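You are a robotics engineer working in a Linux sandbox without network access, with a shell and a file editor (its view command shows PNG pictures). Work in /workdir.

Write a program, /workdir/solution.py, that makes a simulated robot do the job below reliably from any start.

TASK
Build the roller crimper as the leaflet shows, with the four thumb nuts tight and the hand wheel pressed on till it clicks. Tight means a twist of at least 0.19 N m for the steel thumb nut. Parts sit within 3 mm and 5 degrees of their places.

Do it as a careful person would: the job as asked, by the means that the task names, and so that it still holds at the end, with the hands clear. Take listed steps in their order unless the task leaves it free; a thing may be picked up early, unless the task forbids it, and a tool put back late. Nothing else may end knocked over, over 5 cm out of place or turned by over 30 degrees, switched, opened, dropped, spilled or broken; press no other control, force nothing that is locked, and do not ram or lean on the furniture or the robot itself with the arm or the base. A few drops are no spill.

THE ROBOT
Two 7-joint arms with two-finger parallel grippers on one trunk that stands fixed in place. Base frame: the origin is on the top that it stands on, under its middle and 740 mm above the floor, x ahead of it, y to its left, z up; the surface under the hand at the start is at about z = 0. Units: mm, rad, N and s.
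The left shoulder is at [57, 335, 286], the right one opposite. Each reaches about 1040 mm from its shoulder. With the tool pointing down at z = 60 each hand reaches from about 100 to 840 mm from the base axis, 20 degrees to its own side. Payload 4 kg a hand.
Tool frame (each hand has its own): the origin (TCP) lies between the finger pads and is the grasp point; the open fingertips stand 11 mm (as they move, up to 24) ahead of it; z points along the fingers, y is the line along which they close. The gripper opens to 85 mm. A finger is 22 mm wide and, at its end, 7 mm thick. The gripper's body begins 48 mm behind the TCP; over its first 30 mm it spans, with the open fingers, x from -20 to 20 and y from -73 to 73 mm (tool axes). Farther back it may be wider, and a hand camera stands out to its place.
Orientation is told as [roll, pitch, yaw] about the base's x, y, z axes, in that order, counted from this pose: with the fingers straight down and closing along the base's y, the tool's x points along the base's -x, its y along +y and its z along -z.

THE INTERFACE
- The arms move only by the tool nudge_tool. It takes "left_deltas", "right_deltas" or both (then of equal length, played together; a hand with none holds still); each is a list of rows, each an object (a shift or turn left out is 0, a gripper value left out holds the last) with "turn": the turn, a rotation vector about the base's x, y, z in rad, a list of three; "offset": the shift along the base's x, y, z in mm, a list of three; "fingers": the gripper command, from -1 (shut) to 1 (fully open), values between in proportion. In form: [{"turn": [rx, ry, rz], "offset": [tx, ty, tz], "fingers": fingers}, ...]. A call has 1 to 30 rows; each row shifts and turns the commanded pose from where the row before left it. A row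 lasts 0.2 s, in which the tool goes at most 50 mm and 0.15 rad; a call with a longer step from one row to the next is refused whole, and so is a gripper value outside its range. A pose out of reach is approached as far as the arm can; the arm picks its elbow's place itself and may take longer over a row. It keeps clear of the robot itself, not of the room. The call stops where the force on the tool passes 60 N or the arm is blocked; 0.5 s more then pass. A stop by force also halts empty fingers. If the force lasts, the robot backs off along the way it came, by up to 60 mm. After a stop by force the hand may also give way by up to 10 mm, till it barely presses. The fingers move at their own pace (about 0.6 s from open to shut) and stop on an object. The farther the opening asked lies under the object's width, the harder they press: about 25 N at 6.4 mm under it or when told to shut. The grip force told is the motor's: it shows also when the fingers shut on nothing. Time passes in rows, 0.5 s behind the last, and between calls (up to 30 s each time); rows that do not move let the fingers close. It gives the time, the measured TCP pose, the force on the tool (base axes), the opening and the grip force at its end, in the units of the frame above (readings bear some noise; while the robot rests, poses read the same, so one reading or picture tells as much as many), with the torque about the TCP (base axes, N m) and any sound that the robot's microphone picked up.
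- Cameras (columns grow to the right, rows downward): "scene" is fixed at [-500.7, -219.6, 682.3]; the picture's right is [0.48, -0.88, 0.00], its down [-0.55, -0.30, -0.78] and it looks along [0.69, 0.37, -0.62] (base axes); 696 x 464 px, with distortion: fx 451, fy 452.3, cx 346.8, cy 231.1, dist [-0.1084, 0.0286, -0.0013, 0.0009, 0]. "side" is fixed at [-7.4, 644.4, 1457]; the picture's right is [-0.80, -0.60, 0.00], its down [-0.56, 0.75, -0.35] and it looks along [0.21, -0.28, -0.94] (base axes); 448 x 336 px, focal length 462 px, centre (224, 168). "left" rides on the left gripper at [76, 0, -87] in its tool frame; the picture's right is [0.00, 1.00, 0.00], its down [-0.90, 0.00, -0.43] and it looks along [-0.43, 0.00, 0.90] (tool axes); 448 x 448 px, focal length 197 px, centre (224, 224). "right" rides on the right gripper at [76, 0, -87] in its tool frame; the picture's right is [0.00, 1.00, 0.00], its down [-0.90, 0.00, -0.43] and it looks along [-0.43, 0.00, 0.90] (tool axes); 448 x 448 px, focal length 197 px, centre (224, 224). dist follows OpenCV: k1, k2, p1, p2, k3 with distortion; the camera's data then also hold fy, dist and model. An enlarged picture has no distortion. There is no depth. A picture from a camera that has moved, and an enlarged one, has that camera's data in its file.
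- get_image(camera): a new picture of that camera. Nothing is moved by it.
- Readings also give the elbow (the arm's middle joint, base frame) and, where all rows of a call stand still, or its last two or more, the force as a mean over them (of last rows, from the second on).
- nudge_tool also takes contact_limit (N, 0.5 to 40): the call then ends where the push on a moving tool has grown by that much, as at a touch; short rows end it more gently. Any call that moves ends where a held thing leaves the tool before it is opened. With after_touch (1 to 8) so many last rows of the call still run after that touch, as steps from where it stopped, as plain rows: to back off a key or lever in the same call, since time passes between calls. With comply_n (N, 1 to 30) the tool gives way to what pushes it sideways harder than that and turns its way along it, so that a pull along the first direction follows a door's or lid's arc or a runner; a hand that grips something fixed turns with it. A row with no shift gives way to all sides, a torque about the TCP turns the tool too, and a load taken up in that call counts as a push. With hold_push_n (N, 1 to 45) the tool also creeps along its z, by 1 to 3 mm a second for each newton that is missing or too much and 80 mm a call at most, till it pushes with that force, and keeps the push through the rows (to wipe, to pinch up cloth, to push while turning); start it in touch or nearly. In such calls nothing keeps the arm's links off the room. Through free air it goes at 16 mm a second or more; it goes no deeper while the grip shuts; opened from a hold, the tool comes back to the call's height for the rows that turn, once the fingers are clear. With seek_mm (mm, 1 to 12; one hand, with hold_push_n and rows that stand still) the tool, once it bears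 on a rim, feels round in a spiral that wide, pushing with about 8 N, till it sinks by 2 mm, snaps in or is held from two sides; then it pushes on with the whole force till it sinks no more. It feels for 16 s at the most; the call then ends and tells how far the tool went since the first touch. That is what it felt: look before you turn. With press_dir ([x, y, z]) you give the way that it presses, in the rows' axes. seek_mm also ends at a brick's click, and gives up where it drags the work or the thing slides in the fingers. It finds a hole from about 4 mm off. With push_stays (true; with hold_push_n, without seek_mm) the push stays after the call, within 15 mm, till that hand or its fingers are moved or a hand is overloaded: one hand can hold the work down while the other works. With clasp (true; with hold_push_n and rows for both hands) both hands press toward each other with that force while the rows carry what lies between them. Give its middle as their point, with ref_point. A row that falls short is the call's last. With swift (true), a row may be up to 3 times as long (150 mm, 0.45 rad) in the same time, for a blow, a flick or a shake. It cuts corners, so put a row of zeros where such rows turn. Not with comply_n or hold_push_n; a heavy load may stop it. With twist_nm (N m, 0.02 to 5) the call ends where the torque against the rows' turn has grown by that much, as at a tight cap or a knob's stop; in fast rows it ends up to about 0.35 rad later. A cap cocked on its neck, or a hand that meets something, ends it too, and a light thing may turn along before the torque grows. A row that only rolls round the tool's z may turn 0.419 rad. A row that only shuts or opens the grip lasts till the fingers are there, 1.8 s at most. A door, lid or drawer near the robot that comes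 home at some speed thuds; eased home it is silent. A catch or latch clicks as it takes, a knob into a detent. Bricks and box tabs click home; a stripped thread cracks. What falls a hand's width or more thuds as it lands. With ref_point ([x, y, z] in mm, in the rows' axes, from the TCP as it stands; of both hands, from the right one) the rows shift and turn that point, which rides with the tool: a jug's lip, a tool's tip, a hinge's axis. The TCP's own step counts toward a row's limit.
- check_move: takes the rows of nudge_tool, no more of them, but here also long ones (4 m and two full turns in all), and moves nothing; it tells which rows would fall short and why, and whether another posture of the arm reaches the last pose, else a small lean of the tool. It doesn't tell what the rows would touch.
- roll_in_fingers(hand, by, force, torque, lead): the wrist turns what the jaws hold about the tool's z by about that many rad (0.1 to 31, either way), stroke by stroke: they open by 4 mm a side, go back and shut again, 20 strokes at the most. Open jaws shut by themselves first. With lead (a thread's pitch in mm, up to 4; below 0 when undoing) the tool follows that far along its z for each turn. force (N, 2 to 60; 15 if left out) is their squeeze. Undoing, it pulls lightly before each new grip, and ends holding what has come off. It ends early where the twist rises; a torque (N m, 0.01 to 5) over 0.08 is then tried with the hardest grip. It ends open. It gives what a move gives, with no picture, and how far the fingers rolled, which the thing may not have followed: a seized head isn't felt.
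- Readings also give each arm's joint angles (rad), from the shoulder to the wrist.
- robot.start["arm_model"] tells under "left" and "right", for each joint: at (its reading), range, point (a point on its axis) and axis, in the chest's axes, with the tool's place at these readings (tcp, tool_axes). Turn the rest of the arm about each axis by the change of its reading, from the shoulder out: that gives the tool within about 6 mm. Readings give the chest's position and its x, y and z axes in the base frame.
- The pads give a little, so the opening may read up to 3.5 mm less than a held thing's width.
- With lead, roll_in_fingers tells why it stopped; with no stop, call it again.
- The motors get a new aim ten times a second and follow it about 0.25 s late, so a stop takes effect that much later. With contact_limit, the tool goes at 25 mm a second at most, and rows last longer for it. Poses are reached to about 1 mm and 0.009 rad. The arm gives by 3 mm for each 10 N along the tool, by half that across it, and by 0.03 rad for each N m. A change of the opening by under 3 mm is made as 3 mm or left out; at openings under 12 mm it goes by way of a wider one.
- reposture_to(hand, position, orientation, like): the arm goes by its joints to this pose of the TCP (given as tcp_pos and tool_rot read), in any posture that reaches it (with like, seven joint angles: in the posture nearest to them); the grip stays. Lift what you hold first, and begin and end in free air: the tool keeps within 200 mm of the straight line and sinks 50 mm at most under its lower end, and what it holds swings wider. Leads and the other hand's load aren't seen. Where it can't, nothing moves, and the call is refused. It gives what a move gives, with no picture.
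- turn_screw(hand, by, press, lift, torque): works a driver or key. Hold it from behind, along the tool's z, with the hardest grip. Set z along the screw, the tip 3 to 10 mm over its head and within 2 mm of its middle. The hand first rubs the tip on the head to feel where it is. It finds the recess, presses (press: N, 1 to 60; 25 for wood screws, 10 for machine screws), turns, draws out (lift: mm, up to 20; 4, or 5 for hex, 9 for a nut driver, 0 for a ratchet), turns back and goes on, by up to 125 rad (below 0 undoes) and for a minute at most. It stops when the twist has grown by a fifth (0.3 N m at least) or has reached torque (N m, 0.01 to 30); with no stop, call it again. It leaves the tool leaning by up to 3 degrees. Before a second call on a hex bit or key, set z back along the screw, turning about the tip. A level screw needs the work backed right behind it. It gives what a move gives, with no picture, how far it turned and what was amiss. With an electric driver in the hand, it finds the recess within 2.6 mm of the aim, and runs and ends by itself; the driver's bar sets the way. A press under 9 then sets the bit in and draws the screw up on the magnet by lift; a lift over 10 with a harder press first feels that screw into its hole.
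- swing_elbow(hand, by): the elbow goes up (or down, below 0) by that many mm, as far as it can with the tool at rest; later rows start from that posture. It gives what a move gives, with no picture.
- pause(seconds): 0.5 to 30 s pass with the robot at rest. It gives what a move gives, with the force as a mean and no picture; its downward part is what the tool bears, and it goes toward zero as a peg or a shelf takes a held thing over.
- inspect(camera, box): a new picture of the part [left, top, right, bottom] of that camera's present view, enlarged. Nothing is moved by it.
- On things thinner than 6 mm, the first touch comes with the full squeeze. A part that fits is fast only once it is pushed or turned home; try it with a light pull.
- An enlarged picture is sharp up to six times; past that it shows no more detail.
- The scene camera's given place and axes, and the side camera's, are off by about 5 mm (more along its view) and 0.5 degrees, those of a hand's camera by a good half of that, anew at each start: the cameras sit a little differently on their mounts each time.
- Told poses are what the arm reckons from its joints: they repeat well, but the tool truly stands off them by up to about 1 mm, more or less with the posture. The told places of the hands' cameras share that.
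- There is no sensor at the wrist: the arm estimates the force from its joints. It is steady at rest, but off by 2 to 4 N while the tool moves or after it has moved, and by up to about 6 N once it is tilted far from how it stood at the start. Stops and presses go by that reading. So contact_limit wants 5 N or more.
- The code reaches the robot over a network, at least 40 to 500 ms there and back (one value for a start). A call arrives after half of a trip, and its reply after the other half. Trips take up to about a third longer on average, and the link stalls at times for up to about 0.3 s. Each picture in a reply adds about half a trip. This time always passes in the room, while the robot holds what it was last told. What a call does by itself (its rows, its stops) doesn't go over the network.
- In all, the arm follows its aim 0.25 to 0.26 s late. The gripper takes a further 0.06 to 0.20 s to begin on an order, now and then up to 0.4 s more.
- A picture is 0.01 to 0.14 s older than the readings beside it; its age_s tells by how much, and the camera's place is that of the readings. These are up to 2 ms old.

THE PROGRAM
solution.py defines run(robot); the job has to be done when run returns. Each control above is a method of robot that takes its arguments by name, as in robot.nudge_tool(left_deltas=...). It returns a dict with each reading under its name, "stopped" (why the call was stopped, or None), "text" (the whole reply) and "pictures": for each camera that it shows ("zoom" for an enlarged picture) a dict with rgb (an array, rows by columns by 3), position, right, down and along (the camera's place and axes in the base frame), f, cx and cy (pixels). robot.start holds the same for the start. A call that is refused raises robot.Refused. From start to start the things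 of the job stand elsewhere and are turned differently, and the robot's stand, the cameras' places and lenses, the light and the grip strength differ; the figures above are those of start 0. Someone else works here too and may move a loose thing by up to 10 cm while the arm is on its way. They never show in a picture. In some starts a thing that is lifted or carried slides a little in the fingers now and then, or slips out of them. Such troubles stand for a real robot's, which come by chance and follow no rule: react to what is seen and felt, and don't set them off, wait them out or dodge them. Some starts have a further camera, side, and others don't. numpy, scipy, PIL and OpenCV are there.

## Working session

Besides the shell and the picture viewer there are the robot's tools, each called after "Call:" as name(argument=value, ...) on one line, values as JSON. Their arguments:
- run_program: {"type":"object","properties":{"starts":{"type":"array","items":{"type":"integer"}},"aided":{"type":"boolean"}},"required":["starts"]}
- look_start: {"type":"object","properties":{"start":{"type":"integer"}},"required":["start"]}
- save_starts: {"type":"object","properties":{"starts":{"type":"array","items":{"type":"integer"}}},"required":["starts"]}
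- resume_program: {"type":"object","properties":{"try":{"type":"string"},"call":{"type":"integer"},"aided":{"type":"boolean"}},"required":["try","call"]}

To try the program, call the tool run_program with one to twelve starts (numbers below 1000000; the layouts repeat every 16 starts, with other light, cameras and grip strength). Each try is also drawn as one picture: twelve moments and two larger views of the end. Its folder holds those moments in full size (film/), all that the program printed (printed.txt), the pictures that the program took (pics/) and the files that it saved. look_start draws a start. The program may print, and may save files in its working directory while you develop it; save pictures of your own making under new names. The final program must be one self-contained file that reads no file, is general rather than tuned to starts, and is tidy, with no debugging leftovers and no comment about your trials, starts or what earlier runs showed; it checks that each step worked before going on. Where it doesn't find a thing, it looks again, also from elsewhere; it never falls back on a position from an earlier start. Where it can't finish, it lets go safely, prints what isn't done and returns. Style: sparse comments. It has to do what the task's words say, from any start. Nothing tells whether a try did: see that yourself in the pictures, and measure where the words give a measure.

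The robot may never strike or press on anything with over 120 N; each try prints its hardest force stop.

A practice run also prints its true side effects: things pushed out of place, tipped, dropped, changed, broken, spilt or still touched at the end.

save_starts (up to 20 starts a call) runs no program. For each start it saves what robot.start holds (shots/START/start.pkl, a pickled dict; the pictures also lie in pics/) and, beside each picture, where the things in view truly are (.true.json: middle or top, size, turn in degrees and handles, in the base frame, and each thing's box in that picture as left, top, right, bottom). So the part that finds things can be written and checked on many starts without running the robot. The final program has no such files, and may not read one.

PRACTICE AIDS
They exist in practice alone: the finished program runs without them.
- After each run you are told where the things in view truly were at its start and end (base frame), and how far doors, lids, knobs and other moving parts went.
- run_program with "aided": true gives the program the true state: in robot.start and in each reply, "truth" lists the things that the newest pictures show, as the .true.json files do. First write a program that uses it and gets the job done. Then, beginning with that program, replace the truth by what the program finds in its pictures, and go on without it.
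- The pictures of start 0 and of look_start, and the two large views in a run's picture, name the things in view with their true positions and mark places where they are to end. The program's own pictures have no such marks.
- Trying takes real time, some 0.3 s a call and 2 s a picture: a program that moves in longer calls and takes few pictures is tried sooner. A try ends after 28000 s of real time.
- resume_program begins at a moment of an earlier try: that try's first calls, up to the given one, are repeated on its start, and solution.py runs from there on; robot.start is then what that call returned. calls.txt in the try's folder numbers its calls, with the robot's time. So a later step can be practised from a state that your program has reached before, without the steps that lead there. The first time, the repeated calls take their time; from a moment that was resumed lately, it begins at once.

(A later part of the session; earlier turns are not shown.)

```bash
cd /workdir && cat src/60_bench.py src/65_survey.py
```

```text
# ---------------------------------------------------------------- moving about the bench

def wall(y):
    return box((0, y + 500, 0), (2000, 500, 2000))


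class Bench:
    """What is known about the table, and how the arms get about on it."""
    HEADROOM = box((0, 0, -50), (2000, 2000, 105))

    def __init__(self, robot):
        self.robot = robot
        self.arms = [Arm(robot, side) for side in SHOULDERS]
        self.tints = {}
        self.plate, self.edges = None, None
        self.fixtures, self.walls = POST + column('left') + column('right'), []
        self.loose, self.fitted, self.cradles = [], [], {}
        self.perches = {side: [] for side in SHOULDERS}
        self.setbacks = 0

    def other(self, arm):
        return self.arms[arm is self.arms[0]]

    def built(self):
        pegs = [] if self.plate is None else moved(self.plate, PEGS)
        return pegs + [solid for part in self.fitted for solid in part.solids()]

    def scenery(self, but=None):
        return self.fixtures + self.built() + [s for part in self.loose if part is not but for s in part.solids()]

    def stands(self):
        """The plate itself and the cradles."""
        cradles = {part.kind: part.cradle() for part in self.loose if part.kind.cradled}
        solids = [cradle.solids()[0] for cradle in {**cradles, **self.cradles}.values() if cradle.score > SURE]
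        return moved(self.plate, [SLAB]) + [(T, half + (3, 4, 0), 0) for T, half, _ in solids]

    def view(self, camera, picture, of_load=False):
        blind = list(self.fixtures)
        for arm in self.arms:
            own = moved(arm.pose, fingers(arm.width) + ([] if of_load else arm.load()))
            blind += own if arm.side == camera else arm.solids()
        blind = [s for s in blind if distance([s], np.array([picture['position']]))[0] > 0]
        mounts = {arm.side: arm.mount for arm in self.arms}
        view = View(picture, self.tints.get(camera), mounts.get(camera, np.eye(4)), blind)
        self.tints[camera] = view.table
        return view

    def look(self, arm, solids=(), margin=0., of_load=False):
        """A view of the hand's camera, enlarged to hold these solids."""
        points = np.vstack([hull_points(solid, margin) for solid in solids]) if solids else None
        return self.view(arm.side, arm.picture(points), of_load)

    def room(self, arm, poses, width, obstacles):
        postures = [joints(arm.side, T) for T in poses]
        if not all(map(in_reach, postures)):
            return -np.inf
        return clearance(arm.side, postures, hand(round(width)), obstacles + self.walls)

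    def way(self, arm, goal, alone=False):
        """A free route, if possible with a wide berth for the other arm, as the robot itself insists on that."""
        other = [] if alone else self.other(arm).solids()
        shape, obstacles = beads(gripper(arm.width) + arm.load()), self.scenery() + self.walls + [self.HEADROOM]
        widest = np.clip(self.room(arm, [arm.aim, goal], arm.width, other) - 25, 0, 35) if other else 0
        for berth in sorted({widest, 0}, reverse=True):
            grown = [(T, half + berth, radius and radius + berth) for T, half, radius in other]
            rows = route(arm.side, arm.aim, goal, shape, obstacles + grown, self.setbacks)
            if rows:
                return rows
        return None

    def room_from_shoulder(self, arm, poses):
        """How far the arm stays from where the other one rises."""
        shoulder = SHOULDERS[self.other(arm).side]
        return self.room(arm, poses, 40, [rod(shoulder, shoulder + 400 * EZ, 55)])

    def unwind(self, arm):
        """Undoes a twist between the shoulder's first and third joints, with the upper arm upright."""
        spots = [T for T in self.perches[arm.side] if joints(arm.side, T)[1] < .1 and abs(joints(arm.side, T)[0]) < 1.7
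                 and self.room(arm, [T], 85, self.other(arm).solids()) > 60]
        for T in sorted(spots, key=lambda T: gap(T, arm.pose)[0])[:6:2]:
            rows = self.way(arm, T)
            if rows and arm.play(rows):
                print('unwind', arm.side, arm.q)  #dbg
                with suppress(self.robot.Refused):
                    return arm.reposture(T)

    def go(self, arm, goal, width=None):
        if abs(arm.q[2]) > 1:
            self.unwind(arm)
        start, rows = arm.aim, self.way(arm, goal)
        if not rows:
            raise Trouble(f'the {arm.side} arm finds no free way')
        if not arm.play(rows, width):
            print('held up', arm.q, joints(arm.side, goal), arm.pose[:3, 3], goal[:3, 3]); tell(arm, 'why')  #dbg
            reached = np.argmin([np.dot(gap(T, arm.pose), (1, 300)) for T in rows])
            arm.line(rows[reached - 3] if reached > 2 else start)
            raise Trouble(f'the {arm.side} arm was held up on its way')
        if norm(arm.elbow - chain(arm.side, joints(arm.side, goal))[0]) > 80:
            arm.use('swing_elbow', by=150)

    def travel(self, arm, goal, width=None, then=()):
        """Goes to a pose by a free way; the other arm makes room for that and for the poses in then."""
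        rows = self.way(arm, goal, alone=True) or []
        self.park(self.other(arm), self.reaching(arm, [arm.pose, *rows[::4], goal, *then]))
        self.go(arm, goal, width)

    def look_from(self, arm, T, solids=(), margin=0.):
        """A view from this pose, or None if the arm does not get there."""
        try:
            self.travel(arm, T, 85)
        except Trouble as trouble:
            print(f'Looking from elsewhere: {trouble}.')
            self.setbacks += 1
            return None
        return self.look(arm, solids, margin)

    @contextmanager
    def visit(self, arm, above, goal, width=None):
        """Brings the hand to a pose above its goal, and back there afterwards whatever has happened."""
        self.travel(arm, above, width, [goal])
        try:
            yield
        finally:
            arm.line(pose(above[:3, 3], arm.aim[:3, :3]), 25)

    def park(self, arm, busy):
        """Takes an idle arm well away from the solids in busy."""
        def room(T):
            return clearance(arm.side, [joints(arm.side, T)], hand(85), busy)

        here = room(arm.pose) if joints(arm.side, arm.pose) is not None else 0
        if here < 110:
            options = [(.05 * gap(T, arm.pose)[0] - min(room(T), 200), T) for T in self.perches[arm.side]]
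            for _, T in sorted(options, key=lambda option: option[0])[:6]:
                if room(T) > here + 10 and self.way(arm, T):
                    return self.go(arm, T)

    def reaching(self, arm, poses):
        """The solids of this arm at these tool poses."""
        return [solid for T in poses if joints(arm.side, T) is not None for solid in
                moved(T, gripper(40)) + links(arm.side, chain(arm.side, joints(arm.side, T))[0], T)]

    def overview(self):
        """More and more views of the table, the later ones from high above whatever may stand on it."""
        views = [self.view(camera, picture) for camera, picture in self.robot.start['pictures'].items()]
        for arm in self.arms:
            arm.line(shift(z=max(390 - arm.pose[2, 3], 0)) @ arm.aim, 45)
            x, y = (arm.pose[:3, 3] - SHOULDERS[arm.side])[:2]
            arm.reposture(perch(arm.side, np.arctan2(y, x), 340, 390))
        yield views
        self.walls = [box((0, 0, 0), (2000, 2000, 290))]
        for azimuth, roll, arm in itertools.product((0, .6, -.6), (1.5, -1.5), self.arms):
            T = perch(arm.side, azimuth, 420, 390, roll)
            view = self.way(arm, T) and self.look_from(arm, T)
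            if view:
                views.append(view)
                yield views

    def get_bearings(self):
        for views in self.overview():
            plate = find_plate(views)
            leaflet = None if plate is None else find_leaflet(views, plate)
            if leaflet is not None:
                break
        else:
            raise Trouble('the base plate and the leaflet are not found')
        self.plate = plate
        self.edges = low, high = find_table(views, plate)
        high[1] = min(high[1], (inv(plate) @ leaflet)[1, 3] + LEAFLET_DEPTH)
        self.fixtures += leaflet_solids(leaflet)
        self.walls = moved(plate, [wall(high[1] - 10), box((low[0] - 600, 0, 0), (500, 2000, 2000)),
                                   box((high[0] + 600, 0, 0), (500, 2000, 2000)),
                                   box((0, low[1] - 650, 0), (2000, 500, 2000))])
        for arm in self.arms:
            perches = [perch(arm.side, a, radius) for a in np.arange(-2.7, 2.8, .3) for radius in (280, 440, 600)]
            self.perches[arm.side] = [T for T in perches if self.room(arm, [T], 85, self.scenery()) > 35]
        return views

    def calibrate(self, arm):
        """Measures the plate's pose and the seat of this hand's camera from three sides."""
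        for height in (205, 220, 235, 250):
            poses = [facing(arm.side, carry(self.plate, (0, -10, height)), roll) for roll in (-1.7, 0, 1.7)]
            views = list(filter(None, (self.look_from(arm, T, moved(self.plate, [SLAB]), 5) for T in poses)))
            if len(views) < 3:
                continue
            plate, mount, share = calibrate(views, self.plate)
            print('calibrate', arm.side, round(share, 2))  #dbg
            if share > .6:
                self.plate, arm.mount = plate, mount
                return
            plate = find_plate(views + [self.look(arm)])
            self.plate = self.plate if plate is None else plate
        raise Trouble('the base plate cannot be measured')


# ---------------------------------------------------------------- keeping track of the parts

SURE = .6
RIM = 30  # Searches leave out this strip along the table's edges at first, as walls and floor mimic parts.


def strain(side, T):
    """How awkward a tool pose is for the arm; infinite out of reach."""
    q = joints(side, T)
    if not in_reach(q) or q[5] < .2:
        return np.inf
    return .2 * abs(q[6]) + 2 * max(abs(q[6]) - 1.5, 0) + 3 * max(q[3] - 2.25, .7 - q[3], 0) + max(abs(q[4]) - 1, 0)


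class Survey(Bench):
    """Knows where the loose parts lie, and finds those that have gone astray."""
    rim = RIM

    @cached_property
    def cells(self):
        (x0, y0), (x1, y1) = self.edges
        cells = carry(self.plate, grid(np.arange(x0, x1, 25), np.arange(y0, y1, 25), [PLATE_TOP + 5]))
        return cells[self.on_table(cells)]

    def on_table(self, points, beside=()):
        local = carry(inv(self.plate), points)
        low, high = self.edges
        inside = ((local[:, :2] > low + self.rim / 1.5) & (local[:, :2] < high - self.rim)).all(1)
        inside[inside] = distance([*self.fixtures, *beside], points[inside] * [1, 1, 0]) > 3
        return inside

    def vacant(self, kind):
        return [seat for seat in SEATS[kind] if not any(
            part.kind is kind and gap(part.pose, self.plate @ seat)[0] < 5 for part in self.fitted)]

    def note(self, view):
        """Adds what the view shows to the list of loose parts; what is seen from afar counts only as a hint."""
        found = [Part(kind, T, score * np.interp(norm(T[:3, 3] - view.eye), (450, 800), (1, SURE)))
                 for kind in SEATS
                 for score, T in sightings(view, kind, lambda points: self.on_table(points, moved(self.plate, [SLAB])))]
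        kept = []
        for part in sorted(self.loose + found, key=lambda part: -part.score):
            apart = [gap(part.pose, other.pose)[0] for other in kept if other.kind is part.kind]
            if len(apart) < part.kind.count and not any(map(part.overlaps, kept)) and \
                    (part.score > SURE or min(apart, default=99) > 45):
                kept.append(part)
        self.loose = kept

    def around(self, point, radius):
        return np.exp(-(norm((self.cells - point)[:, :2], axis=1) / radius) ** 2)

    def tour(self, interest, count=16):
        """Views of the table's cells, those of most interest first."""
        scenery, lookouts = self.scenery(), []
        for arm, azimuth, radius, roll in itertools.product(self.arms, np.arange(-2.8, 2.9, .4), (260, 400, 540),
                                                            (-1.2, 0, 1.2)):
            T = perch(arm.side, azimuth, radius, 230, roll)
            if self.room(arm, [T], 85, scenery) > 30:
                local = carry(inv(T @ LENS), self.cells)
                seen = (np.abs(local[:, :2]).max(1) < 1.02 * local[:, 2]) & (local[:, 2] < 450)
                blind = self.fixtures + self.built()[len(PEGS):] + moved(T, fingers(85))
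                seen[seen] = ~hidden(blind, (T @ LENS)[:3, 3], self.cells[seen], 12)
                lookouts.append((arm, T, seen))
        while count and lookouts:
            gains = [interest @ seen / (1500 + gap(T, arm.pose)[0]) for arm, T, seen in lookouts]
            arm, T, seen = lookouts.pop(int(np.argmax(gains)))
            view = self.way(arm, T, alone=True) and self.look_from(arm, T)
            if view:
                yield view
                interest, count = np.where(seen, .15 * interest, interest), count - 1

    def take_stock(self):
        """Looks round until every part has been seen well."""
        hints = sum(4 * self.around(part.pose[:3, 3], 60) for part in self.loose if part.score <= SURE)
        tour = self.tour(self.around(self.plate[:3, 3], 600) + hints)
        while sum(part.score > SURE for part in self.loose) < sum(kind.count for kind in SEATS):
            view = next(tour, None)
            if view is None:
                break
            self.note(view)
            trace(self, 'stock', view, None, None, [p.kind.name[:5] for p in self.loose if p.score <= SURE], len(self.loose))  #dbg

    def evidence(self, view, kind):
        """One for pixels that have this kind's colour and no known look-alike, minus one for the bare ground."""
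        if kind.colour in ('steel', 'white', 'black'):
            alike, known = (PLAIN, DRIVE, NUT, DOUBLE, LOWER, WHEEL), moved(self.plate, PEGS)
        elif kind.colour in ('yellow', 'gold', 'wood'):
            alike = (DRIVE, TABLE, BUSH)
            known = moved(self.plate, MARKS) + ([] if kind is DRIVE else self.stands()[1:])
        else:
            alike, known = (kind, WHEEL), []
        parts = [part for part in self.fitted + self.loose if part.score > SURE]
        known += [solid for part in parts if part.kind in alike for solid in part.solids()]
        paint = view.colours['steel' if kind is DOUBLE else kind.colour] * view.free_of(known)
        bare = np.maximum(view.colours['table'], view.colours['green'])
        bare *= view.free_of([solid for part in parts for solid in part.solids()])
        low, high = self.edges
        beyond = view.free_of(moved(self.plate, [box((*(low + high) / 2, 10), (*(high - low - self.rim) / 2, 10))]))
        return (paint - bare * (1 - paint)) * view.clear * (1 - beyond)

    def patches(self, view, kind):
        """Lines of sight to the patches of colour that could be a stray part of this kind."""
        scale = view.scale(view.on_level(view.size[None] / 2, 0)[0])
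        small, wide = (np.ones((int(mm * scale) + 2 | 1,) * 2, np.uint8) for mm in (1.5, .1 * kind.size[0]))
        mask = (self.evidence(view, kind) > .5).astype(np.uint8)
        mask = cv2.morphologyEx(cv2.morphologyEx(mask, cv2.MORPH_OPEN, small), cv2.MORPH_CLOSE, wide)
        stats, middles = (a[1:] for a in cv2.connectedComponentsWithStats(mask)[2:])
        points, rays = view.on_level(middles, kind.rest), []
        for (_, _, w, h, area), point, ray, on in zip(stats, points, view.rays(middles), self.on_table(points)):
            scale = view.scale(point)
            if on and area > max(.15 * kind.size[0] * min(kind.size) * scale ** 2, 10) and \
                    max(w, h) / scale < 2 * norm(kind.size) + 60:
                rays.append((view.eye, ray))
        return rays

    def vantages(self, kind, point):
        """An arm and up to three poses from which its camera sees what lies round a point from different sides."""
        scenery, choices = self.scenery(), []
        blind = [solid for solid in scenery if distance([solid], point[None])[0] > 3]
        core = point + grid((-8, 8), (-8, 8), [8])
        rim = hull_points(rod(point, point + EZ, 20 + .6 * kind.size[0]))[::2]
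        sights = unit(np.array([(0, -.35, 1), (0, -.8, 1), (.5, -.2, 1), (-.5, -.2, 1), (0, 0, 1)]))
        for arm in self.arms:
            options, chosen, total = [], [], 0
            for azimuth, tilt, sight, more in itertools.product(CLOCK, (0, .35, -.35), sights, (0, 80)):
                back = carry(LENS, (225 + .4 * kind.size[0] + more) * sight)
                T = shift(*point) @ turn(azimuth * EZ) @ DOWN @ turn(tilt * EY) @ shift(*-back)
                cost, eye = strain(arm.side, T) + 3 * abs(tilt) + more / 80, (T @ LENS)[:3, 3]
                if cost < np.inf and T[2, 3] > 100 and self.room(arm, [T], 85, scenery) > 28:
                    local = carry(inv(T @ LENS), rim)
                    lost = hidden(moved(T, fingers(85)), eye, rim) | (np.abs(local[:, :2]).max(1) > 1.1 * local[:, 2])
                    cost += 10 * hidden(blind, eye, core).mean() + 10 * lost.mean()
                    options.append((cost, T, unit(eye - point)))
            for _ in range(12):
                if options and len(chosen) < 3:
                    costs = [cost + sum(.4 * gap(T, S)[1] + 14 * max(.75 - norm(way - other), 0) for S, other in chosen)
                             for cost, T, way in options]
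                    _, T, way = options.pop(int(np.argmin(costs)))
                    if self.way(arm, T, alone=True):
                        chosen, total = chosen + [(T, way)], total + min(costs) - 30
            choices.append((total + norm(arm.pose[:3, 3] - point) / 300, arm, [T for T, _ in chosen]))
        _, arm, poses = min(choices, key=lambda choice: choice[0])
        return arm, sorted(poses, key=lambda T: abs(joints(arm.side, T)[6] - arm.q[6]))

    def examine(self, kind, ray, height, source):
        """Looks from several sides at what lies on a line of sight; gives the part that fits it best, or None."""
        points, views = at_height(ray, np.arange(3., 140, 2)), []
        belief = -.004 * np.abs(points[:, 2] - height)
        arm, poses = self.vantages(kind, at_height(ray, height))
        for view in filter(None, (self.look_from(arm, T) for T in poses)):
            belief += view.sample(cv2.GaussianBlur(self.evidence(view, kind), (0, 0), 3), view.project(points))
            point = points[belief.argmax()]
            trace(self, 'wide', view, None, None, point, belief.max())  #dbg
            if views and belief.max() < -.3:
                return None
            if kind.size[0] < 100:
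                view = self.look(arm, [rod(point - 15 * EZ, point + 15 * EZ, 22 + .8 * kind.size[0])])
            views.append(view)
        if len(views) < 2:
            return None
        snapshot(self, kind, views, point, source)  #dbg
        return self.sort_out(kind, views, point, source)

    def identify(self, kind, views, point, source, former=None):
        evidence = [self.evidence(view, kind) for view in views]
        for view in views:
            view.hide(self.built())
        ground = [TABLETOP, *moved(self.plate, [SLAB])] + [solid for part in self.fitted for solid in part.solids()]
        part = locate(views, evidence, kind, point, ground, source, former)
        if kind in (WHEEL, DRIVE) and sum(pointing(view, kind, part.pose) for view in views) < 0:
            part.pose = part.pose @ turn(np.pi * EZ)
        for view in views:  #dbg
            trace(self, 'examine', view, kind, part.pose, kind.name, part.score, part.info, part.pose[:3, 3], part.pose[2, :3], 'askew' * part.askew)  #dbg
        return part

    def review(self, things, views, point):
        """Finds anew those of these things that lie near a point, where a falling part may have pushed them."""
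        near = [thing for thing in things if thing.kind.size[0] > 100 and norm(thing.pose[:3, 3] - point) < 200]
        for thing in near:
            thing.score = .5
        for thing in near:
            found = self.identify(thing.kind, views, thing.pose[:3, 3], point, thing)
            if found.score > .5:
                thing.pose, thing.askew, thing.score = found.pose, found.askew, .9

    def sort_out(self, kind, views, point, source):
        """The stray part that the views show; after a long one's fall its neighbours are looked over as well."""
        if kind.size[0] > 100:
            self.review([part for part in self.loose if part.kind is not kind], views, point)
        part = self.identify(kind, views, point, source)
        if kind.size[0] > 100 and part.score > .4:
            for view in views:
                view.hide(part.solids())
            self.review(self.cradles.values(), views, point)
        return part

    def suspects(self, kind, place):
        """Lines of sight along which a stray part may lie, each with its likely height."""
        def overviews():
            yield self.look(min(self.arms, key=lambda arm: norm(arm.pose[:3, 3] - place)))
            yield from itertools.islice(tour, 3)
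            yield self.view('scene', self.robot.get_image(camera='scene')['pictures']['scene'])
            yield from tour

        def remoteness(ray):
            return norm((at_height(ray, kind.rest) - place)[:2])

        for seat in self.vacant(kind):
            point = carry(self.plate, seat[:3, 3])
            if norm((point - place)[:2]) < 20 and place[2] > point[2] - 5:
                yield (point, EZ), point[2]
        tour, far = self.tour(.02 + self.around(place, 150)), []
        for i, view in enumerate(overviews()):
            far += self.patches(view, kind)
            trace(self, 'overview', view, None, None, [at_height(ray, kind.rest)[:2].round().tolist() for ray in far])  #dbg
            near = sorted((ray for ray in far if remoteness(ray) < 150 * (i + 1)), key=remoteness)
            far = [ray for ray in far if remoteness(ray) >= 150 * (i + 1)]
            yield from ((ray, kind.rest) for ray in near)

    def hunt(self, kind, place):
        """Finds a stray part however it lies, looking first round the place where it was last."""
        found, tried, enough = [], [], .5 if kind.form == 'roller' else SURE
        for ray, height in self.suspects(kind, place):
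            point = at_height(ray, height)
            if sum(norm(point - other) < 20 + .2 * kind.size[0] for other in tried) < 2:
                tried.append(point)
                part = self.examine(kind, ray, height, place)
                if part and part.score > .4 and (part.score < SURE or norm((part.pose[:3, 3] - point)[:2]) > 70):
                    part = self.examine(kind, (part.pose[:3, 3], EZ), part.pose[2, 3], place) or part
                found += filter(None, [part])
                if len(tried) > 11 or any(part.score > enough for part in found):
                    break
        best = max(found, key=lambda part: part.score, default=None)
        if not best or best.score < .35:
            raise Lost(f'the {kind.name} is not found')
        best.score = 1. if best.score > enough else .5
        # A part that has come to rest at the far wall shows where that wall really is.
        back = max(carry(inv(self.plate), hull_points(solid))[:, 1].max() for solid in best.solids())
        if back > self.edges[1, 1] - RIM:
            self.walls[:1] = moved(self.plate, [wall(max(back + 1, self.edges[1, 1] - RIM / 2))])
        self.loose = [part for part in self.loose
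                      if not (part.overlaps(best) and (part.kind is kind or part.score < SURE))] + [best]
```

```bash
cd /workdir && cat src/70_handle.py
```

```text
# ---------------------------------------------------------------- taking and setting down

def lean(T):
    return np.arccos(np.clip(abs(T[2, 2]), 0, 1))


def over(T):
    return shift(z=20) @ T @ shift(z=-100)


def squared(grasp, ideal):
    """A part's pose in the tool's frame after the closing fingers have centred it and squared it to them."""
    return pose(grasp[:3, 3] * [1, 0, 1], (turn(rotvec(grasp @ inv(ideal)) * EY) @ ideal)[:3, :3])


@dataclass
class Plan:
    """A way to pick a part up; a useful one brings it to a seat or turns it toward upright."""
    cost: float
    arm: Arm
    part: Part
    grasp: np.ndarray
    span: float
    use: str
    useful: bool = False
    back: np.ndarray = None
    opening: float = 85

    @property
    def tool(self):
        return self.part.pose @ self.grasp

    @property
    def hover(self):
        return shift(*self.back) @ self.tool


class Handling(Survey):
    """Picks parts up and knows how they lie in the hand."""

    def __init__(self, robot):
        super().__init__(robot)
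        self.tried = []

    def afloat(self, T, widths):
        """Whether the hand at this pose is clear of the table, the plate and the cradles."""
        ground = [TABLETOP, *self.stands()]
        return min(spacing(ground, hand(round(width), corners=True), T) for width in widths) > .8

    def delivery(self, arm, kind, grasp, width, seats, least=.3):
        """The easiest way to bring a part, held so, to one of the seats: (cost, seat, spin) or None."""
        options, least, scenery = [], least + 4.5 * (kind is WHEEL), self.scenery()
        for seat, spin in itertools.product(seats, kind.symmetries()):
            T = self.plate @ seat @ spin @ grasp
            cost = strain(arm.side, T) + 3 * lean(T) if lean(T) < .65 and width < 60 else np.inf
            if cost < np.inf:
                cost += strain(arm.side, facing(arm.side, T[:3, 3])) if kind is NUT else 0
                options.append((cost, seat, spin, T))
        for cost, seat, spin, T in sorted(options, key=lambda option: option[0])[:12]:
            poses = [shift(z=rise) @ T for rise in (0, 20, 45, STUD_TOP + 45 - seat[2, 3])]
            if cost < np.inf and self.room(arm, poses, width + 6, scenery) > least:
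                return cost, seat, spin
        return None

    def approach(self, plan, others):
        """Settles how far back the hand starts and how wide it opens; gives what that adds to the cost."""
        arm, body, rigid = plan.arm, beads(plan.part.solids()), self.fixtures + self.built()
        if self.room(arm, [plan.tool], plan.span + 4, others) < 1 or not self.afloat(plan.tool, [plan.span]):
            return np.inf
        for _ in range(4):
            if self.room(arm, [plan.hover], plan.span + 14, rigid) > 14 and \
                    spacing(rigid, body, shift(*plan.back)) > 12:
                break
            plan.back = 1.25 * plan.back
        steps = np.linspace(0, 1, int(norm(plan.back) / 25) + 2) ** 1.5
        poses = [shift(*k * plan.back) @ plan.tool for k in steps]
        if min(spacing(rigid, body, shift(*k * plan.back)) for k in steps) < min(spacing(rigid, body), 0) - 1.5:
            return np.inf
        for spare in (22, 14, 8, 4):
            plan.opening = min(plan.span + spare, 85)
            room = self.room(arm, poses, plan.opening, others) if self.afloat(plan.tool, [plan.opening]) else 0
            if room > spare / 2:
                break
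        if room < 1 or strain(arm.side, plan.hover) == np.inf:
            return np.inf
        to_fixtures = self.room(arm, poses, plan.span, self.fixtures)
        to_other_arm = self.room_from_shoulder(arm, [plan.tool, plan.hover])
        return .3 * max(16 - room - spare / 2, 0) + .5 * max(14 - to_fixtures, 0) + .12 * max(70 - to_other_arm, 0)

    def plan(self, part):
        """The best way to pick a part up, or None."""
        kind, options, best = part.kind, [], None
        threaded = spacing(self.built(), beads(part.solids())) < -1.5
        for (grasp, width, cost, use), arm in itertools.product([*grasps(part), *rough_grasps(part)], self.arms):
            plan = Plan(cost + 6 * (not part.upright and use != 'turn'), arm, part, grasp, width, use, use == 'turn')
            T = plan.tool
            plan.back = (EZ if threaded else -T[:3, 2]) * (125 if kind.size[0] > 100 else 82) / max(-T[2, 2], .7)
            plan.cost += strain(arm.side, T)
            if plan.cost < np.inf:
                apart = [gap(other, T) for side, other in self.tried if side == arm.side]
                plan.cost += 4 * sum(mm < 10 and angle < .3 for mm, angle in apart)
                options.append(plan)
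        others, seats = self.scenery(but=part), self.vacant(kind)
        for plan in sorted(options, key=lambda plan: plan.cost):
            if best and plan.cost > best.cost - .3:
                break
            plan.cost += self.approach(plan, others)
            if plan.cost < (best.cost if best else np.inf) and part.upright and plan.use == 'lift':
                way = self.delivery(plan.arm, kind, plan.grasp, plan.span, seats)
                plan.cost, plan.useful = plan.cost + (way[0] if way else 6), bool(way)
            if plan.cost < (best.cost if best else np.inf):
                best = plan
        return best

    def measure(self, arm, part):
        """A close look at a loose part; False if it is not where it was."""
        kind, margin = part.kind, 14 + .1 * part.kind.size[0]
        view = self.look(arm, part.solids(), margin)
        found = matches(view, kind, part.pose[:3, 3], margin, .2)[:1] if part.upright else []
        view.hide(self.built())
        yaws = np.arange(-4, 5) * 2 / kind.size[0]
        if part.upright:
            special = {WHEEL: np.arange(0, 2 * np.pi, .07), DRIVE: np.r_[yaws, yaws + np.pi], NUT: [0], BUSH: [0]}
            yaws = special.get(kind, yaws)
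        poses = [about(T[:3, 3], turn(yaw * EZ)) @ T for T in [part.pose] + [T for _, T in found] for yaw in yaws]
        T = sweep([view], kind, poses, grid(np.arange(-7, 8), np.arange(-7, 8), [0]), 1)[0]
        spread = [3, 3, .5, .02, .02, .05] if part.askew else [5, 5, .01, 1e-4, 1e-4, .08 if len(yaws) > 1 else 1e-4]
        swept, kept = (fit([view], kind.outline, start, spread, 1.5) for start in (T, part.pose))
        vague = not part.upright or kind.form == 'roller'
        best = kept if part.score == 1 and vague and kept.share > swept.share - .15 else swept
        T, share, _ = either_way_up(view, best, spread) if kind is NUT else best
        if part.upright and (pointing(view, kind, T) if kind in (DRIVE, WHEEL) else T[:3, 0] @ part.pose[:3, 0]) < 0:
            T = T @ turn(np.pi * EZ)
        trace(self, 'fitted', view, kind, T, share, found and found[0][0], T[:3, 3] - part.pose[:3, 3])  #dbg
        if share < (.42 if part.score == 1 or (found and found[0][0] > .5) else .6):
            return False
        part.pose, part.score = T, 1.
        return True

    def take(self, plan):
        """Picks a part up from just above it; False if that did not work."""
        arm, part = plan.arm, plan.part
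        arm.line(blend(plan.tool, plan.hover, .55), width=plan.opening)
        arm.aim = arm.pose
        for limit in (7, 10):
            if gap(arm.pose, plan.tool)[0] > 3:
                arm.line(plan.tool, 4, contact_limit=limit)
        if gap(arm.pose, plan.tool)[0] > 3:
            return False
        arm.grip(0)
        tell(arm, 'shut')  #dbg
        low, high = (4 - plan.span, 7) if plan.use == 'drag' else (-4, 5 if part.askew else 2.5)
        if not low < arm.width - plan.span < high:
            arm.grip(plan.opening)
            return False
        if plan.use == 'drag':
            self.drag(plan)
            return False
        if part.kind.cradled:
            self.cradles.setdefault(part.kind, part.cradle())
        self.loose.remove(part)
        arm.part, arm.span, self.setbacks = part, plan.span, 0
        arm.grasp = squared(inv(arm.pose) @ part.pose, inv(plan.grasp))
        if part.kind is WHEEL and gap(part.pose, self.plate @ SEATS[WHEEL][0])[0] < 14:
            arm.line(shift(*25 * self.plate[:3, 0]) @ arm.aim, 4)
        arm.line(shift(z=12 if part.kind.cradled else 4) @ arm.aim, 6)
        return True

    def drag(self, plan):
        """Pulls a hemmed-in part toward the open."""
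        def gain(way):
            room = self.room(arm, [shift(*k * way) @ arm.aim for k in (.5, 1)], plan.opening, others)
            free = spacing(others + self.walls + self.stands()[1:], body, shift(*way))
            return free - 100 * (room < 0) - .1 * abs(way @ axis)

        arm, others, axis = plan.arm, self.scenery(but=plan.part), plan.part.pose[:3, 0]
        body = beads(plan.part.solids())
        way = max((carry(turn(a * EZ), (40, 0, 4)) for a in np.arange(16) * np.pi / 8), key=gain)
        arm.line(shift(*way) @ arm.aim, 4, contact_limit=20)
        tell(arm, f'dragged {way}')  #dbg
        arm.grip(plan.opening)
        plan.part.pose = shift(*way) @ plan.part.pose

    def in_hand(self, arm):
        """Measures how the part lies in the fingers, where it may have slid."""
        kind, T, axes = arm.part.kind, arm.held, arm.pose[:3, :3].T
        view = self.look(arm, moved(T, kind.solids()), 12, of_load=True)
        spin = 1e-4 if kind.form == 'ring' else .015
        near = sweep([view], kind, [T], grid(np.arange(-4, 4.1, .5), (-.7, 0, .7), [0]) @ axes, .7)[0]
        near = fit([view], kind.outline, near, [2, 2, .6, .005, .01, spin], 1.5, T)
        tilted = [arm.pose @ turn(a * min(2 / kind.size[0], .05) * EY) @ arm.grasp for a in range(-8, 9)]
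        slid = sweep([view], kind, tilted, grid(np.arange(-10, 11), [0], np.arange(-6, 11)) @ axes, 1)[0]
        slid = fit([view], kind.outline, slid, [2, 2, 2, .01, .03, spin], 1.5, T)
        for tag, f in (('in hand', near), ('slid', slid)):  #dbg
            trace(self, tag, view, kind, f.pose, f.share, (inv(T) @ f.pose)[:3, 3], 1000 * rotvec(inv(T) @ f.pose))  #dbg
        # One view tells little of how far off a small part is, or of where a roller ends.
        aside = norm(np.cross((slid.pose - near.pose)[:3, 3], unit(T[:3, 3] - view.eye)))
        telling = near.share < .4 or (aside > 1 if kind.form == 'ring' else kind.form != 'roller')
        best = slid if telling and slid.share > near.share + .1 else near
        if best.share > .4:
            arm.grasp = inv(arm.pose) @ best.pose

    def fetch(self, kind):
        """Returns an arm that holds a part of this kind; one that has fallen or lies on the plate goes first."""
        def urgency(part):
            return 20 * (not part.upright or part.pose[2, 3] > kind.rest + 4) + 5 * min(part.score, .8)

        for _ in range(4):
            plans = list(filter(None, (self.plan(part) for part in self.loose if part.kind is kind)))
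            if not plans:
                self.loose = [part for part in self.loose if part.kind is not kind]
                raise Lost(f'the {kind.name} is out of reach')
            plan = min(plans, key=lambda plan: plan.cost - urgency(plan.part))
            arm, part, hover = plan.arm, plan.part, plan.hover
            print('plan', kind.name, arm.side, part.pose[:3, 3].round(), round(plan.cost, 2), round(lean(plan.tool), 2), plan.opening, plan.use, plan.useful, plan.grasp[:3, 3].round())  #dbg
            self.tried.append((arm.side, plan.tool))
            with self.visit(arm, hover, plan.tool, plan.opening):
                if not self.measure(arm, part):
                    break
                apart, angle = gap(plan.hover, hover)
                if apart < 8 and angle < .15:
                    if self.take(plan):
                        return arm
                    break
            self.tried.pop()
        self.loose.remove(part)
        raise Astray(f'the {kind.name} could not be picked up where it lay', part.pose[:3, 3])

    def free_places(self, arm):
        """Poses on the open table in which this arm can set its part down, the most helpful first."""
        def awkward(cell):
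            reach = max(abs(norm((cell - shoulder)[:2]) - 430) for shoulder in SHOULDERS.values())
            return reach + .6 * norm(cell - self.plate[:3, 3]) + 2 * max(-cell[0], 0)

        kind, scenery, body = arm.part.kind, self.scenery(), beads(arm.part.kind.solids())
        room = distance(scenery + self.stands(), self.cells)
        cells = [(awkward(cell) - min(gap, 110), cell) for cell, gap in zip(self.cells, room)
                 if gap > 40 + kind.half[0] / 2 and distance(self.fixtures, cell[None] + 90 * EZ)[0] > 80]
        cells = np.roll([cell for _, cell in sorted(cells, key=lambda item: item[0])[:80:2]], -3 * self.setbacks, 0)
        ups = [kind.face(-(turn(tilt * EY) @ arm.grasp)[2, :3]) for tilt in (0, .6, -.6)]
        for up in sorted({tuple(up.round(3)): up for up in reversed(ups)}.values(),
                         key=lambda up: kind.turns(up) + (arm.grasp[2, :3] @ up) / 2):
            rest = kind.laid(np.eye(4), 0, up)
            for i, cell in enumerate(cells):
                places = [shift(*cell[:2]) @ turn(yaw * EZ) @ rest for yaw in CLOCK]
                places = [T for T in places if spacing(scenery + self.stands(), body, T) > 25]
                for place in sorted(places, key=lambda T: strain(arm.side, T @ inv(arm.grasp)))[i % 3:][:1]:
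                    T = place @ inv(arm.grasp)
                    if strain(arm.side, T) < np.inf and self.afloat(shift(z=1.5) @ T, [arm.span]) and \
                            self.room(arm, [T, over(T)], arm.span + 10, scenery) > 12 and \
                            self.room_from_shoulder(arm, [T, over(T)]) > 65:
                        yield place

    def set_down(self, arm, place):
        goal = place @ inv(arm.grasp)
        with self.visit(arm, over(goal), goal):
            arm.line(shift(z=20) @ goal)
            for limit in (6, 9, 12):
                if arm.pose[2, 3] > goal[2, 3] + 2.5:
                    arm.line(shift(z=-12) @ goal, 3, contact_limit=limit)
            tell(arm, f'set down {arm.pose[2, 3] - goal[2, 3]:.1f}')  #dbg
            sure = not arm.part.askew and abs(arm.pose[2, 3] - goal[2, 3]) < 4
            part = arm.let_go(12)
        if not sure:
            raise Astray(f'the {part.kind.name} needs a new look', place[:3, 3])
        self.loose.append(Part(part.kind, part.kind.tidy(place)))

    def pass_on(self, arm):
        """Sets the part down where a new grip helps it on, or else wherever there is room."""
        kind, places = arm.part.kind, []
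        for place in itertools.islice(self.free_places(arm), 30):
            if self.way(arm, over(place @ inv(arm.grasp)), alone=True):
                places.append(place)
                plan = self.plan(Part(kind, kind.tidy(place)))
                if plan and plan.useful:
                    print('pass on', place[:3, 3], place[2, :3])  #dbg
                    return self.set_down(arm, place)
        if not places:
            raise Trouble(f'there is no place to put the {kind.name} down')
        self.set_down(arm, places[0])

    def release_below(self, arm):
        """Lowers the part till it touches whatever is under it, and leaves it there."""
        above = arm.aim
        arm.line(shift(z=-arm.held[2, 3]) @ above, 4, contact_limit=8)
        arm.let_go(12)
        arm.line(above)
```

```bash
cd /workdir && cat src/80_job.py; cat tmp/dbg.py tmp/x5.py tmp/x6.py
```

```text
# ---------------------------------------------------------------- the job

def entry(kind, seat):
    """How far above its seat a part is when it meets the studs, pins or grooves."""
    if kind.form == 'roller':
        return kind.half[1]
    return (PIN_TOP if kind in (TABLE, STOP) else STUD_TOP) - seat[2, 3] + kind.half[2]


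class Job(Handling):

    def __init__(self, robot):
        super().__init__(robot)
        self.lead, self.jostled = None, False

    def sight_plate(self, arm, reach=2.5):
        """The plate's pose as this hand's camera sees it from where it is."""
        view = self.look(arm, moved(self.plate, [SLAB]), 2 * reach)
        view.hide([solid for part in self.fitted + self.loose for solid in part.solids()])
        T, share, _ = fit([view], plate_outline, self.plate, [reach, reach, .01, 1e-5, 1e-5, reach / 250], reach)
        d = inv(self.plate) @ T  #dbg
        trace(self, 'plate', view, None, T, share, d[:2, 3], 1000 * rotvec(d)[2:])  #dbg
        return T if share > .5 else self.plate

    def follow_plate(self):
        """Looks whether pressing has shifted the plate, along with all that stands on it."""
        above = carry(self.plate, (0, -10, 240))
        arm = min(self.arms, key=lambda arm: norm(arm.pose[:3, 3] - above))
        self.jostled = False
        self.travel(arm, facing(arm.side, above), 85)
        plate = self.sight_plate(arm, 14)
        if np.dot(gap(plate, self.plate), (1, 120)) > 3:
            for part in self.fitted:
                part.pose = plate @ inv(self.plate) @ part.pose
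            self.plate = plate

    def insert(self, arm, target, height):
        """Lowers the held part onto its target; height is where it must find its way in."""
        def left():
            return (inv(target) @ arm.held)[2, 3]

        def lower(limit):
            arm.line(shift(z=depth - 3 - left()) @ arm.aim, 3, contact_limit=limit)
            tell(arm, f'  on {(inv(target) @ arm.held)[:3, 3]}')  #dbg

        def caught():
            off = (arm.held - target)[:3, 3] * [1, 1, 0]
            if norm(off) < 2.5:
                return True
            play = arm.nudge(7 * unit(off))
            tell(arm, f'  wiggle {off} {play}')  #dbg
            arm.nudge(-7 * unit(off))
            return play < 3

        kind = arm.part.kind
        depth = height - 3.5 if kind is NUT else 2
        for x, y in (0, 0), (2, 0), (0, 2), (-2, 0), (0, -2):
            goal = target @ shift(x, y) @ inv(arm.held) @ arm.aim
            arm.line(shift(z=height + 4) @ goal, 10)
            arm.line(shift(z=height - 8 if kind is NUT else -1.5) @ goal, 2 if kind is NUT else 4, contact_limit=8)
            tell(arm, f'insert {x:.1f} {y:.1f} left {(inv(target) @ arm.held)[:3, 3]}')  #dbg
            for _ in range(3):
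                if left() > depth:
                    lower(12)
                before = left()
                if depth < before < height + 3:
                    arm.push(8, -EZ, seek_mm=2)
                    tell(arm, f'  seek {(inv(target) @ arm.held)[:3, 3]}')  #dbg
                if left() < depth + .5 and caught():
                    return
                if not depth + .5 < left() < before - 1.5:
                    break
            arm.line(shift(z=height + 4 - left()) @ arm.aim, 10)
        raise Trouble(f'the {kind.name} does not go on')

    def lay_in(self, arm, target, height):
        """Lowers a roller into its grooves, trying along its axis till it goes down between the blocks."""
        def left():
            return (inv(target) @ arm.held)[2, 3]

        for x in 0, 4, -4, 8, -8, 12, -12:
            goal = target @ shift(x) @ inv(arm.held) @ arm.aim
            arm.line(shift(z=height + 4) @ goal, 10)
            for limit in (8, 11):
                if left() > 2:
                    arm.line(shift(z=-1.5) @ goal, 4, contact_limit=limit)
                    tell(arm, f'insert {x:.1f} left {(inv(target) @ arm.held)[:3, 3]}')  #dbg
            if left() < 6 and self.centre(arm, target[:3, 0]):
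                arm.line(shift(z=-1 - max(left(), 3)) @ arm.aim, 1, contact_limit=8)
                tell(arm, f'  seated {(inv(target) @ arm.held)[:3, 3]}')  #dbg
                return
            arm.line(shift(z=height + 4 - left()) @ arm.aim, 10)
        raise Trouble(f'the {arm.part.kind.name} does not go in')

    def centre(self, arm, axis):
        """Feels for both ends of a roller's end play and goes to the middle; False if it is not between blocks."""
        raised, ends = shift(z=3) @ arm.pose, []
        for side in (1, -1):
            arm.line(raised, 2, rest=2)
            arm.line(shift(*7 * side * axis) @ raised, .7, contact_limit=5)
            ends.append((arm.pose - raised)[:3, 3] @ axis)
            tell(arm, f'  end {ends[-1]:.1f}')  #dbg
        arm.line(shift(*np.mean(ends) * axis) @ raised, 2, rest=3)
        return ends[0] - ends[1] < 8

    def tighten(self, arm, target, rise):
        """Runs down a nut that sits so far above its target, turns it as hard as the fingers can and tests it."""
        def roll(by, torque):
            nonlocal rolled
            top = max(rise - rolled / (2 * np.pi), 0) + NUT.half[2]
            arm.line(facing(arm.side, carry(target, (0, 0, top - NUT.bite + fingertip(NUT.size[0]))), -1.3))
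            arm.use('roll_in_fingers', by=by, force=20, torque=torque, lead=1)
            rolled += arm.reply['fingers rolled']
            if arm.reply['stopped'] or by < 7: print(f'   rolled {rolled:.1f} of {rise:.1f} q {arm.q}', torque, arm.reply['stopped'])  #dbg
            return 'torque' in (arm.reply['stopped'] or '')

        rolled = 0
        for _ in range(4):
            for _ in range(6 if rolled < 30 else 2):
                if roll(7.5, .3):
                    break
            roll(1.5, .45)
            if roll(1, .25) and rolled > 2 * np.pi * (rise - 3):
                return
        raise Astray('a thumb nut does not come tight', target[:3, 3])

    def press_on(self, arm, target):
        """Slides the wheel over the drive roller's stub and presses until it clicks."""
        def left():
            return (inv(target) @ arm.held)[0, 3]

        out = target[:3, 0]
        goal = target @ inv(arm.held) @ arm.aim
        arm.line(shift(*17 * out) @ goal, 10)
        arm.line(shift(*-3 * out) @ goal, 2, contact_limit=7)
        tell(arm, f'wheel {(inv(target) @ arm.held)[:3, 3]}')  #dbg
        if left() > 6:
            arm.push(10, -out, seek_mm=5)
            tell(arm, f'seek {(inv(target) @ arm.held)[:3, 3]}')  #dbg
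        for force in (15, 19, 22, 26, 31, 38):
            if 'heard' in arm.reply['text'] or not -12 < left() < 8:
                break
            arm.push(force, -out, 8)
            tell(arm, f'press {force} {(inv(target) @ arm.held)[:3, 3]}')  #dbg
        if 'heard' not in arm.reply['text'] or left() > 8:
            arm.line(shift(*(20 - left()) * out) @ arm.aim, 4)
            raise Trouble('the hand wheel does not click on')
        # The press has bent the arm and taken up the roller's end play; both are undone.
        back = arm.nudge(max(arm.force @ out / 2.5, 1.5) * out)
        for _ in range(16):
            if back < 1.5:
                back += arm.nudge(out)
        tell(arm, f'settled {(inv(target) @ arm.held)[:3, 3]}')  #dbg

    def seen_seated(self, arm, part):
        kind = part.kind
        view = self.look(arm, part.solids(), 12)
        view.hide(self.built())
        T = sweep([view], kind, [part.pose], grid(*[np.arange(-4, 5)] * 2, [0]), 1)[0]
        T, share, _ = fit([view], kind.outline, T, [2, 2, 1, .01, .01, 1e-4 if kind.form == 'ring' else .02], 1.5)
        d = inv(part.pose) @ T  #dbg
        trace(self, 'confirm', view, kind, T, share, d[:3, 3], 1000 * rotvec(d))  #dbg
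        return share > .45 and gap(T, part.pose)[0] < 6

    def claim(self, kind):
        """Takes care of a part that is found lying in a vacant seat; False if there is none."""
        for part, seat in itertools.product(self.loose, self.vacant(kind)):
            target = self.plate @ seat
            off = inv(target) @ part.pose
            rise = np.clip(off[2, 3], 0, entry(kind, seat)) if kind is NUT else 0
            if part.kind is kind and kind is not WHEEL and norm(off[:3, 3] - rise * EZ) < 3.5 and off[2, 2] > .98 and \
                    (kind.form == 'ring' or abs(off[0, 0]) > .99):
                print('claim', off[:3, 3])  #dbg
                self.loose.remove(part)
                if kind is NUT:
                    top = target[:3, 3] + 70 * EZ
                    arm = min(self.arms, key=lambda arm: strain(arm.side, facing(arm.side, top)))
                    with self.visit(arm, facing(arm.side, top, -1.3), facing(arm.side, target[:3, 3]), 35):
                        self.tighten(arm, self.sight_plate(arm) @ seat, rise)
                self.fitted.append(Part(kind, target))
                return True
        return False

    def deliver(self, arm, seat, spin):
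        """Brings the held part to a seat and fits it there."""
        kind = arm.part.kind
        goal = self.plate @ seat @ spin @ inv(arm.grasp)
        height, top = entry(kind, seat), STUD_TOP + 28 - seat[2, 3] + kind.half[2]
        if kind is WHEEL:
            height, goal = -4, shift(*24 * self.plate[:3, 0]) @ goal
        with self.visit(arm, shift(z=top) @ goal, goal):
            arm.line(shift(z=height + 12) @ goal, 20, rest=1)
            self.in_hand(arm)
            if not self.delivery(arm, kind, inv(arm.grasp), arm.span, [seat], -2):
                return
            target = self.sight_plate(arm) @ seat @ spin
            jostled, self.jostled = self.jostled, True
            if kind is WHEEL:
                self.press_on(arm, target)
            elif kind.form == 'roller':
                self.lay_in(arm, target, height)
            else:
                self.insert(arm, target, height)
            self.jostled = jostled or kind is WHEEL
            arm.let_go(10 if kind is NUT else 8)
            if kind is NUT:
                self.tighten(arm, target, (inv(target) @ arm.held)[2, 3])
        part = Part(kind, self.plate @ seat)
        if kind not in (NUT, WHEEL) and not self.seen_seated(arm, part):
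            raise Astray(f'the {kind.name} is not seen in its seat', part.pose[:3, 3])
        self.fitted.append(part)

    def advance(self, kind):
        """Fits one part, or at least brings it a step nearer to that."""
        arm = next((arm for arm in self.arms if arm.part), None)
        if not arm:
            if self.jostled:
                self.follow_plate()
            if self.lead is not None or not any(part.kind is kind for part in self.loose):
                self.hunt(kind, self.plate[:3, 3] if self.lead is None else self.lead)
                self.lead = None
            if self.claim(kind):
                return
            arm = self.fetch(kind)
        promising = arm.part.upright and self.setbacks < 2
        way = promising and self.delivery(arm, kind, inv(arm.grasp), arm.span, self.vacant(kind))
        if way:
            self.deliver(arm, *way[1:])
        else:
            self.pass_on(arm)

    def step(self, kind):
        """Fills the seats of one kind of part."""
        losses = 0
        for _ in range(14 + 3 * kind.count):
            if not self.vacant(kind):
                return
            self.rim = 0 if losses % 2 else RIM
            try:
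                mark(self, kind.name)  #dbg
                self.advance(kind)
            except (Trouble, self.robot.Refused) as trouble:
                print(f'Trying again: {trouble}.')
                self.lead = None if isinstance(trouble, Lost) else getattr(trouble, 'place', self.lead)
                self.setbacks += 1
                losses += isinstance(trouble, Lost)
                if losses > 3:
                    break
        if self.vacant(kind):
            raise Trouble(f'the {kind.name} could not be fitted')

    def prepare(self):
        for view in self.get_bearings():
            self.note(view)
        for arm in self.arms:
            self.calibrate(arm)
        self.take_stock()

    def finish(self):
        """Sets down what is still held, and takes the hands well away from the work."""
        for arm in self.arms:
            if arm.part:
                with self.despite_trouble():
                    self.pass_on(arm)
            if arm.part:
                with self.despite_trouble():
                    self.release_below(arm)
            if self.plate is not None:
                with self.despite_trouble():
                    self.park(arm, self.built())

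    @contextmanager
    def despite_trouble(self):
        try:
            yield
        except (Trouble, self.robot.Refused) as trouble:
            print(f'While finishing: {trouble}.')


def run(robot):
    job = Job(robot)
    try:
        job.prepare()
        for kind in SEATS:
            job.step(kind)
        print('The roller crimper is built.')
    except (Trouble, robot.Refused) as trouble:
        undone = [kind.name for kind in SEATS if job.plate is None or job.vacant(kind)]
        print(f'Stopped: {trouble}. Not fitted: {", ".join(undone)}.')
    job.finish()


import pickle, time
np.set_printoptions(suppress=True, precision=2, linewidth=170)
LOG = []
def tell(arm, tag):
    r = arm.reply
    print('  ', tag, r['time_s'], 'err', (arm.pose[:3,3]-arm.aim[:3,3]).round(1), (1000*rotvec(arm.pose@inv(arm.aim))).round(), 'z', arm.pose[2,3], 'F', arm.force, 'w', arm.width, (r['stopped'] or '')[:110], [l for l in r['text'].split('\n') if not l.startswith(('left', 'right', 'chest', 'time', 'stopped'))] or '')
def trace(b, tag, v, kind, T, *info):
    print('  ', tag, len(LOG), *[np.round(i, 2) if not isinstance(i, (str, list)) else i for i in info])
    png = None if LOG and getattr(v, 'logged', None) is not None else cv2.imencode('.png', v.rgb.astype(np.uint8))[1].tobytes()
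    if png: v.logged = len(LOG)
    LOG.append(dict(tag=tag, kind=kind and kind.name, T=T, info=info, png=png, src=v.logged, view=dict(told=v.told, pose=v.pose, f=v.f, centre=v.centre, bulge=v.bulge, size=v.size, table=v.table, blind=list(v.blind))))
def dump(b):
    pickle.dump(LOG, open('log.pkl', 'wb'))
def state(b):
    return dict(plate=b.plate, edges=b.edges, fixtures=list(b.fixtures), walls=b.walls, perches=b.perches, cradles={k.name: pk(s) for k, s in b.cradles.items()}, tints=b.tints,
        arms=[(a.mount, a.part and pk(a.part), a.grasp, a.span, a.aim) for a in b.arms], lead=b.lead, mishaps=list(b.tried),
        loose=[pk(p) for p in b.loose], fitted=[pk(p) for p in b.fitted])
def pk(p): return p.kind.name, p.pose, p.score, p.askew
def unpk(t): return Part({k.name: k for k in [*SEATS, CRADLE, SADDLE]}[t[0]], *t[1:])
def restore(b, s):
    K = {k.name: k for k in SEATS}
    b.plate, b.edges, b.fixtures, b.walls, b.tints = s['plate'], s['edges'], s['fixtures'], s['walls'], s['tints']
    b.loose, b.fitted = ([unpk(t) for t in s[key]] for key in ('loose', 'fitted'))
    for a, (m, n, g, w, aim) in zip(b.arms, s['arms']):
        a.mount, a.part, a.grasp, a.span, a.aim = m, n and (Part(K[n], np.eye(4)) if isinstance(n, str) else unpk(n)), g, w, aim
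    b.cradles = {K[n]: unpk(c) if isinstance(c[0], str) else Part(SADDLE if 'wheel' in n else CRADLE, CRADLE.laid(c[0], 0, EZ)) for n, c in s.get('cradles', {}).items()}; b.perches = s['perches']; b.lead = s.get('lead'); b.tried = s.get('mishaps', [])
class Counted:
    def __init__(self, robot, n=0): self.robot, self.n, self.start, self.Refused = robot, n, robot.start, robot.Refused
    def __getattr__(self, name):
        def call(**k):
            self.n += 1
            return getattr(self.robot, name)(**k)
        return call
STATES = {}
def mark(b, tag):
    STATES[b.robot.n] = state(b); pickle.dump(STATES, open('states.pkl', 'wb')); print('##', tag, 'call', b.robot.n, 't', max(a.reply['time_s'] for a in b.arms))
CASES = []
def snapshot(b, kind, views, point, source):
    CASES.append(dict(kind=kind.name, state=state(b), point=point, source=source, truth=None, at=len(LOG),
        views=[dict(png=cv2.imencode('.png', v.rgb.astype(np.uint8))[1].tobytes(), told=v.told, pose=v.pose, f=v.f, centre=v.centre, bulge=v.bulge, size=v.size, table=v.table, blind=list(v.blind)) for v in views]))
    pickle.dump(CASES, open('cases.pkl', 'wb'))


def logged(b, work):
    import contextlib, traceback
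    with open('log.txt', 'w', buffering=1) as f, contextlib.redirect_stdout(f):
        try: work(); print('DONE')
        except Exception as e: traceback.print_exc(file=f); print('FAILED', repr(e))
    dump(b)
    L = open('log.txt').read().split('\n')
    print('\n'.join([l[:90] for l in L if l.startswith('Trying')][:4] + L[-2:-1]))
def run(robot):
    b = Job(Counted(robot))
    logged(b, lambda: (b.prepare(), [b.step(k) for k in SEATS], b.finish()))


def run(robot):
    b = Job(Counted(robot, CALL)); restore(b, STATE)
    logged(b, lambda: ([b.step(k) for k in SEATS], b.finish()))
```

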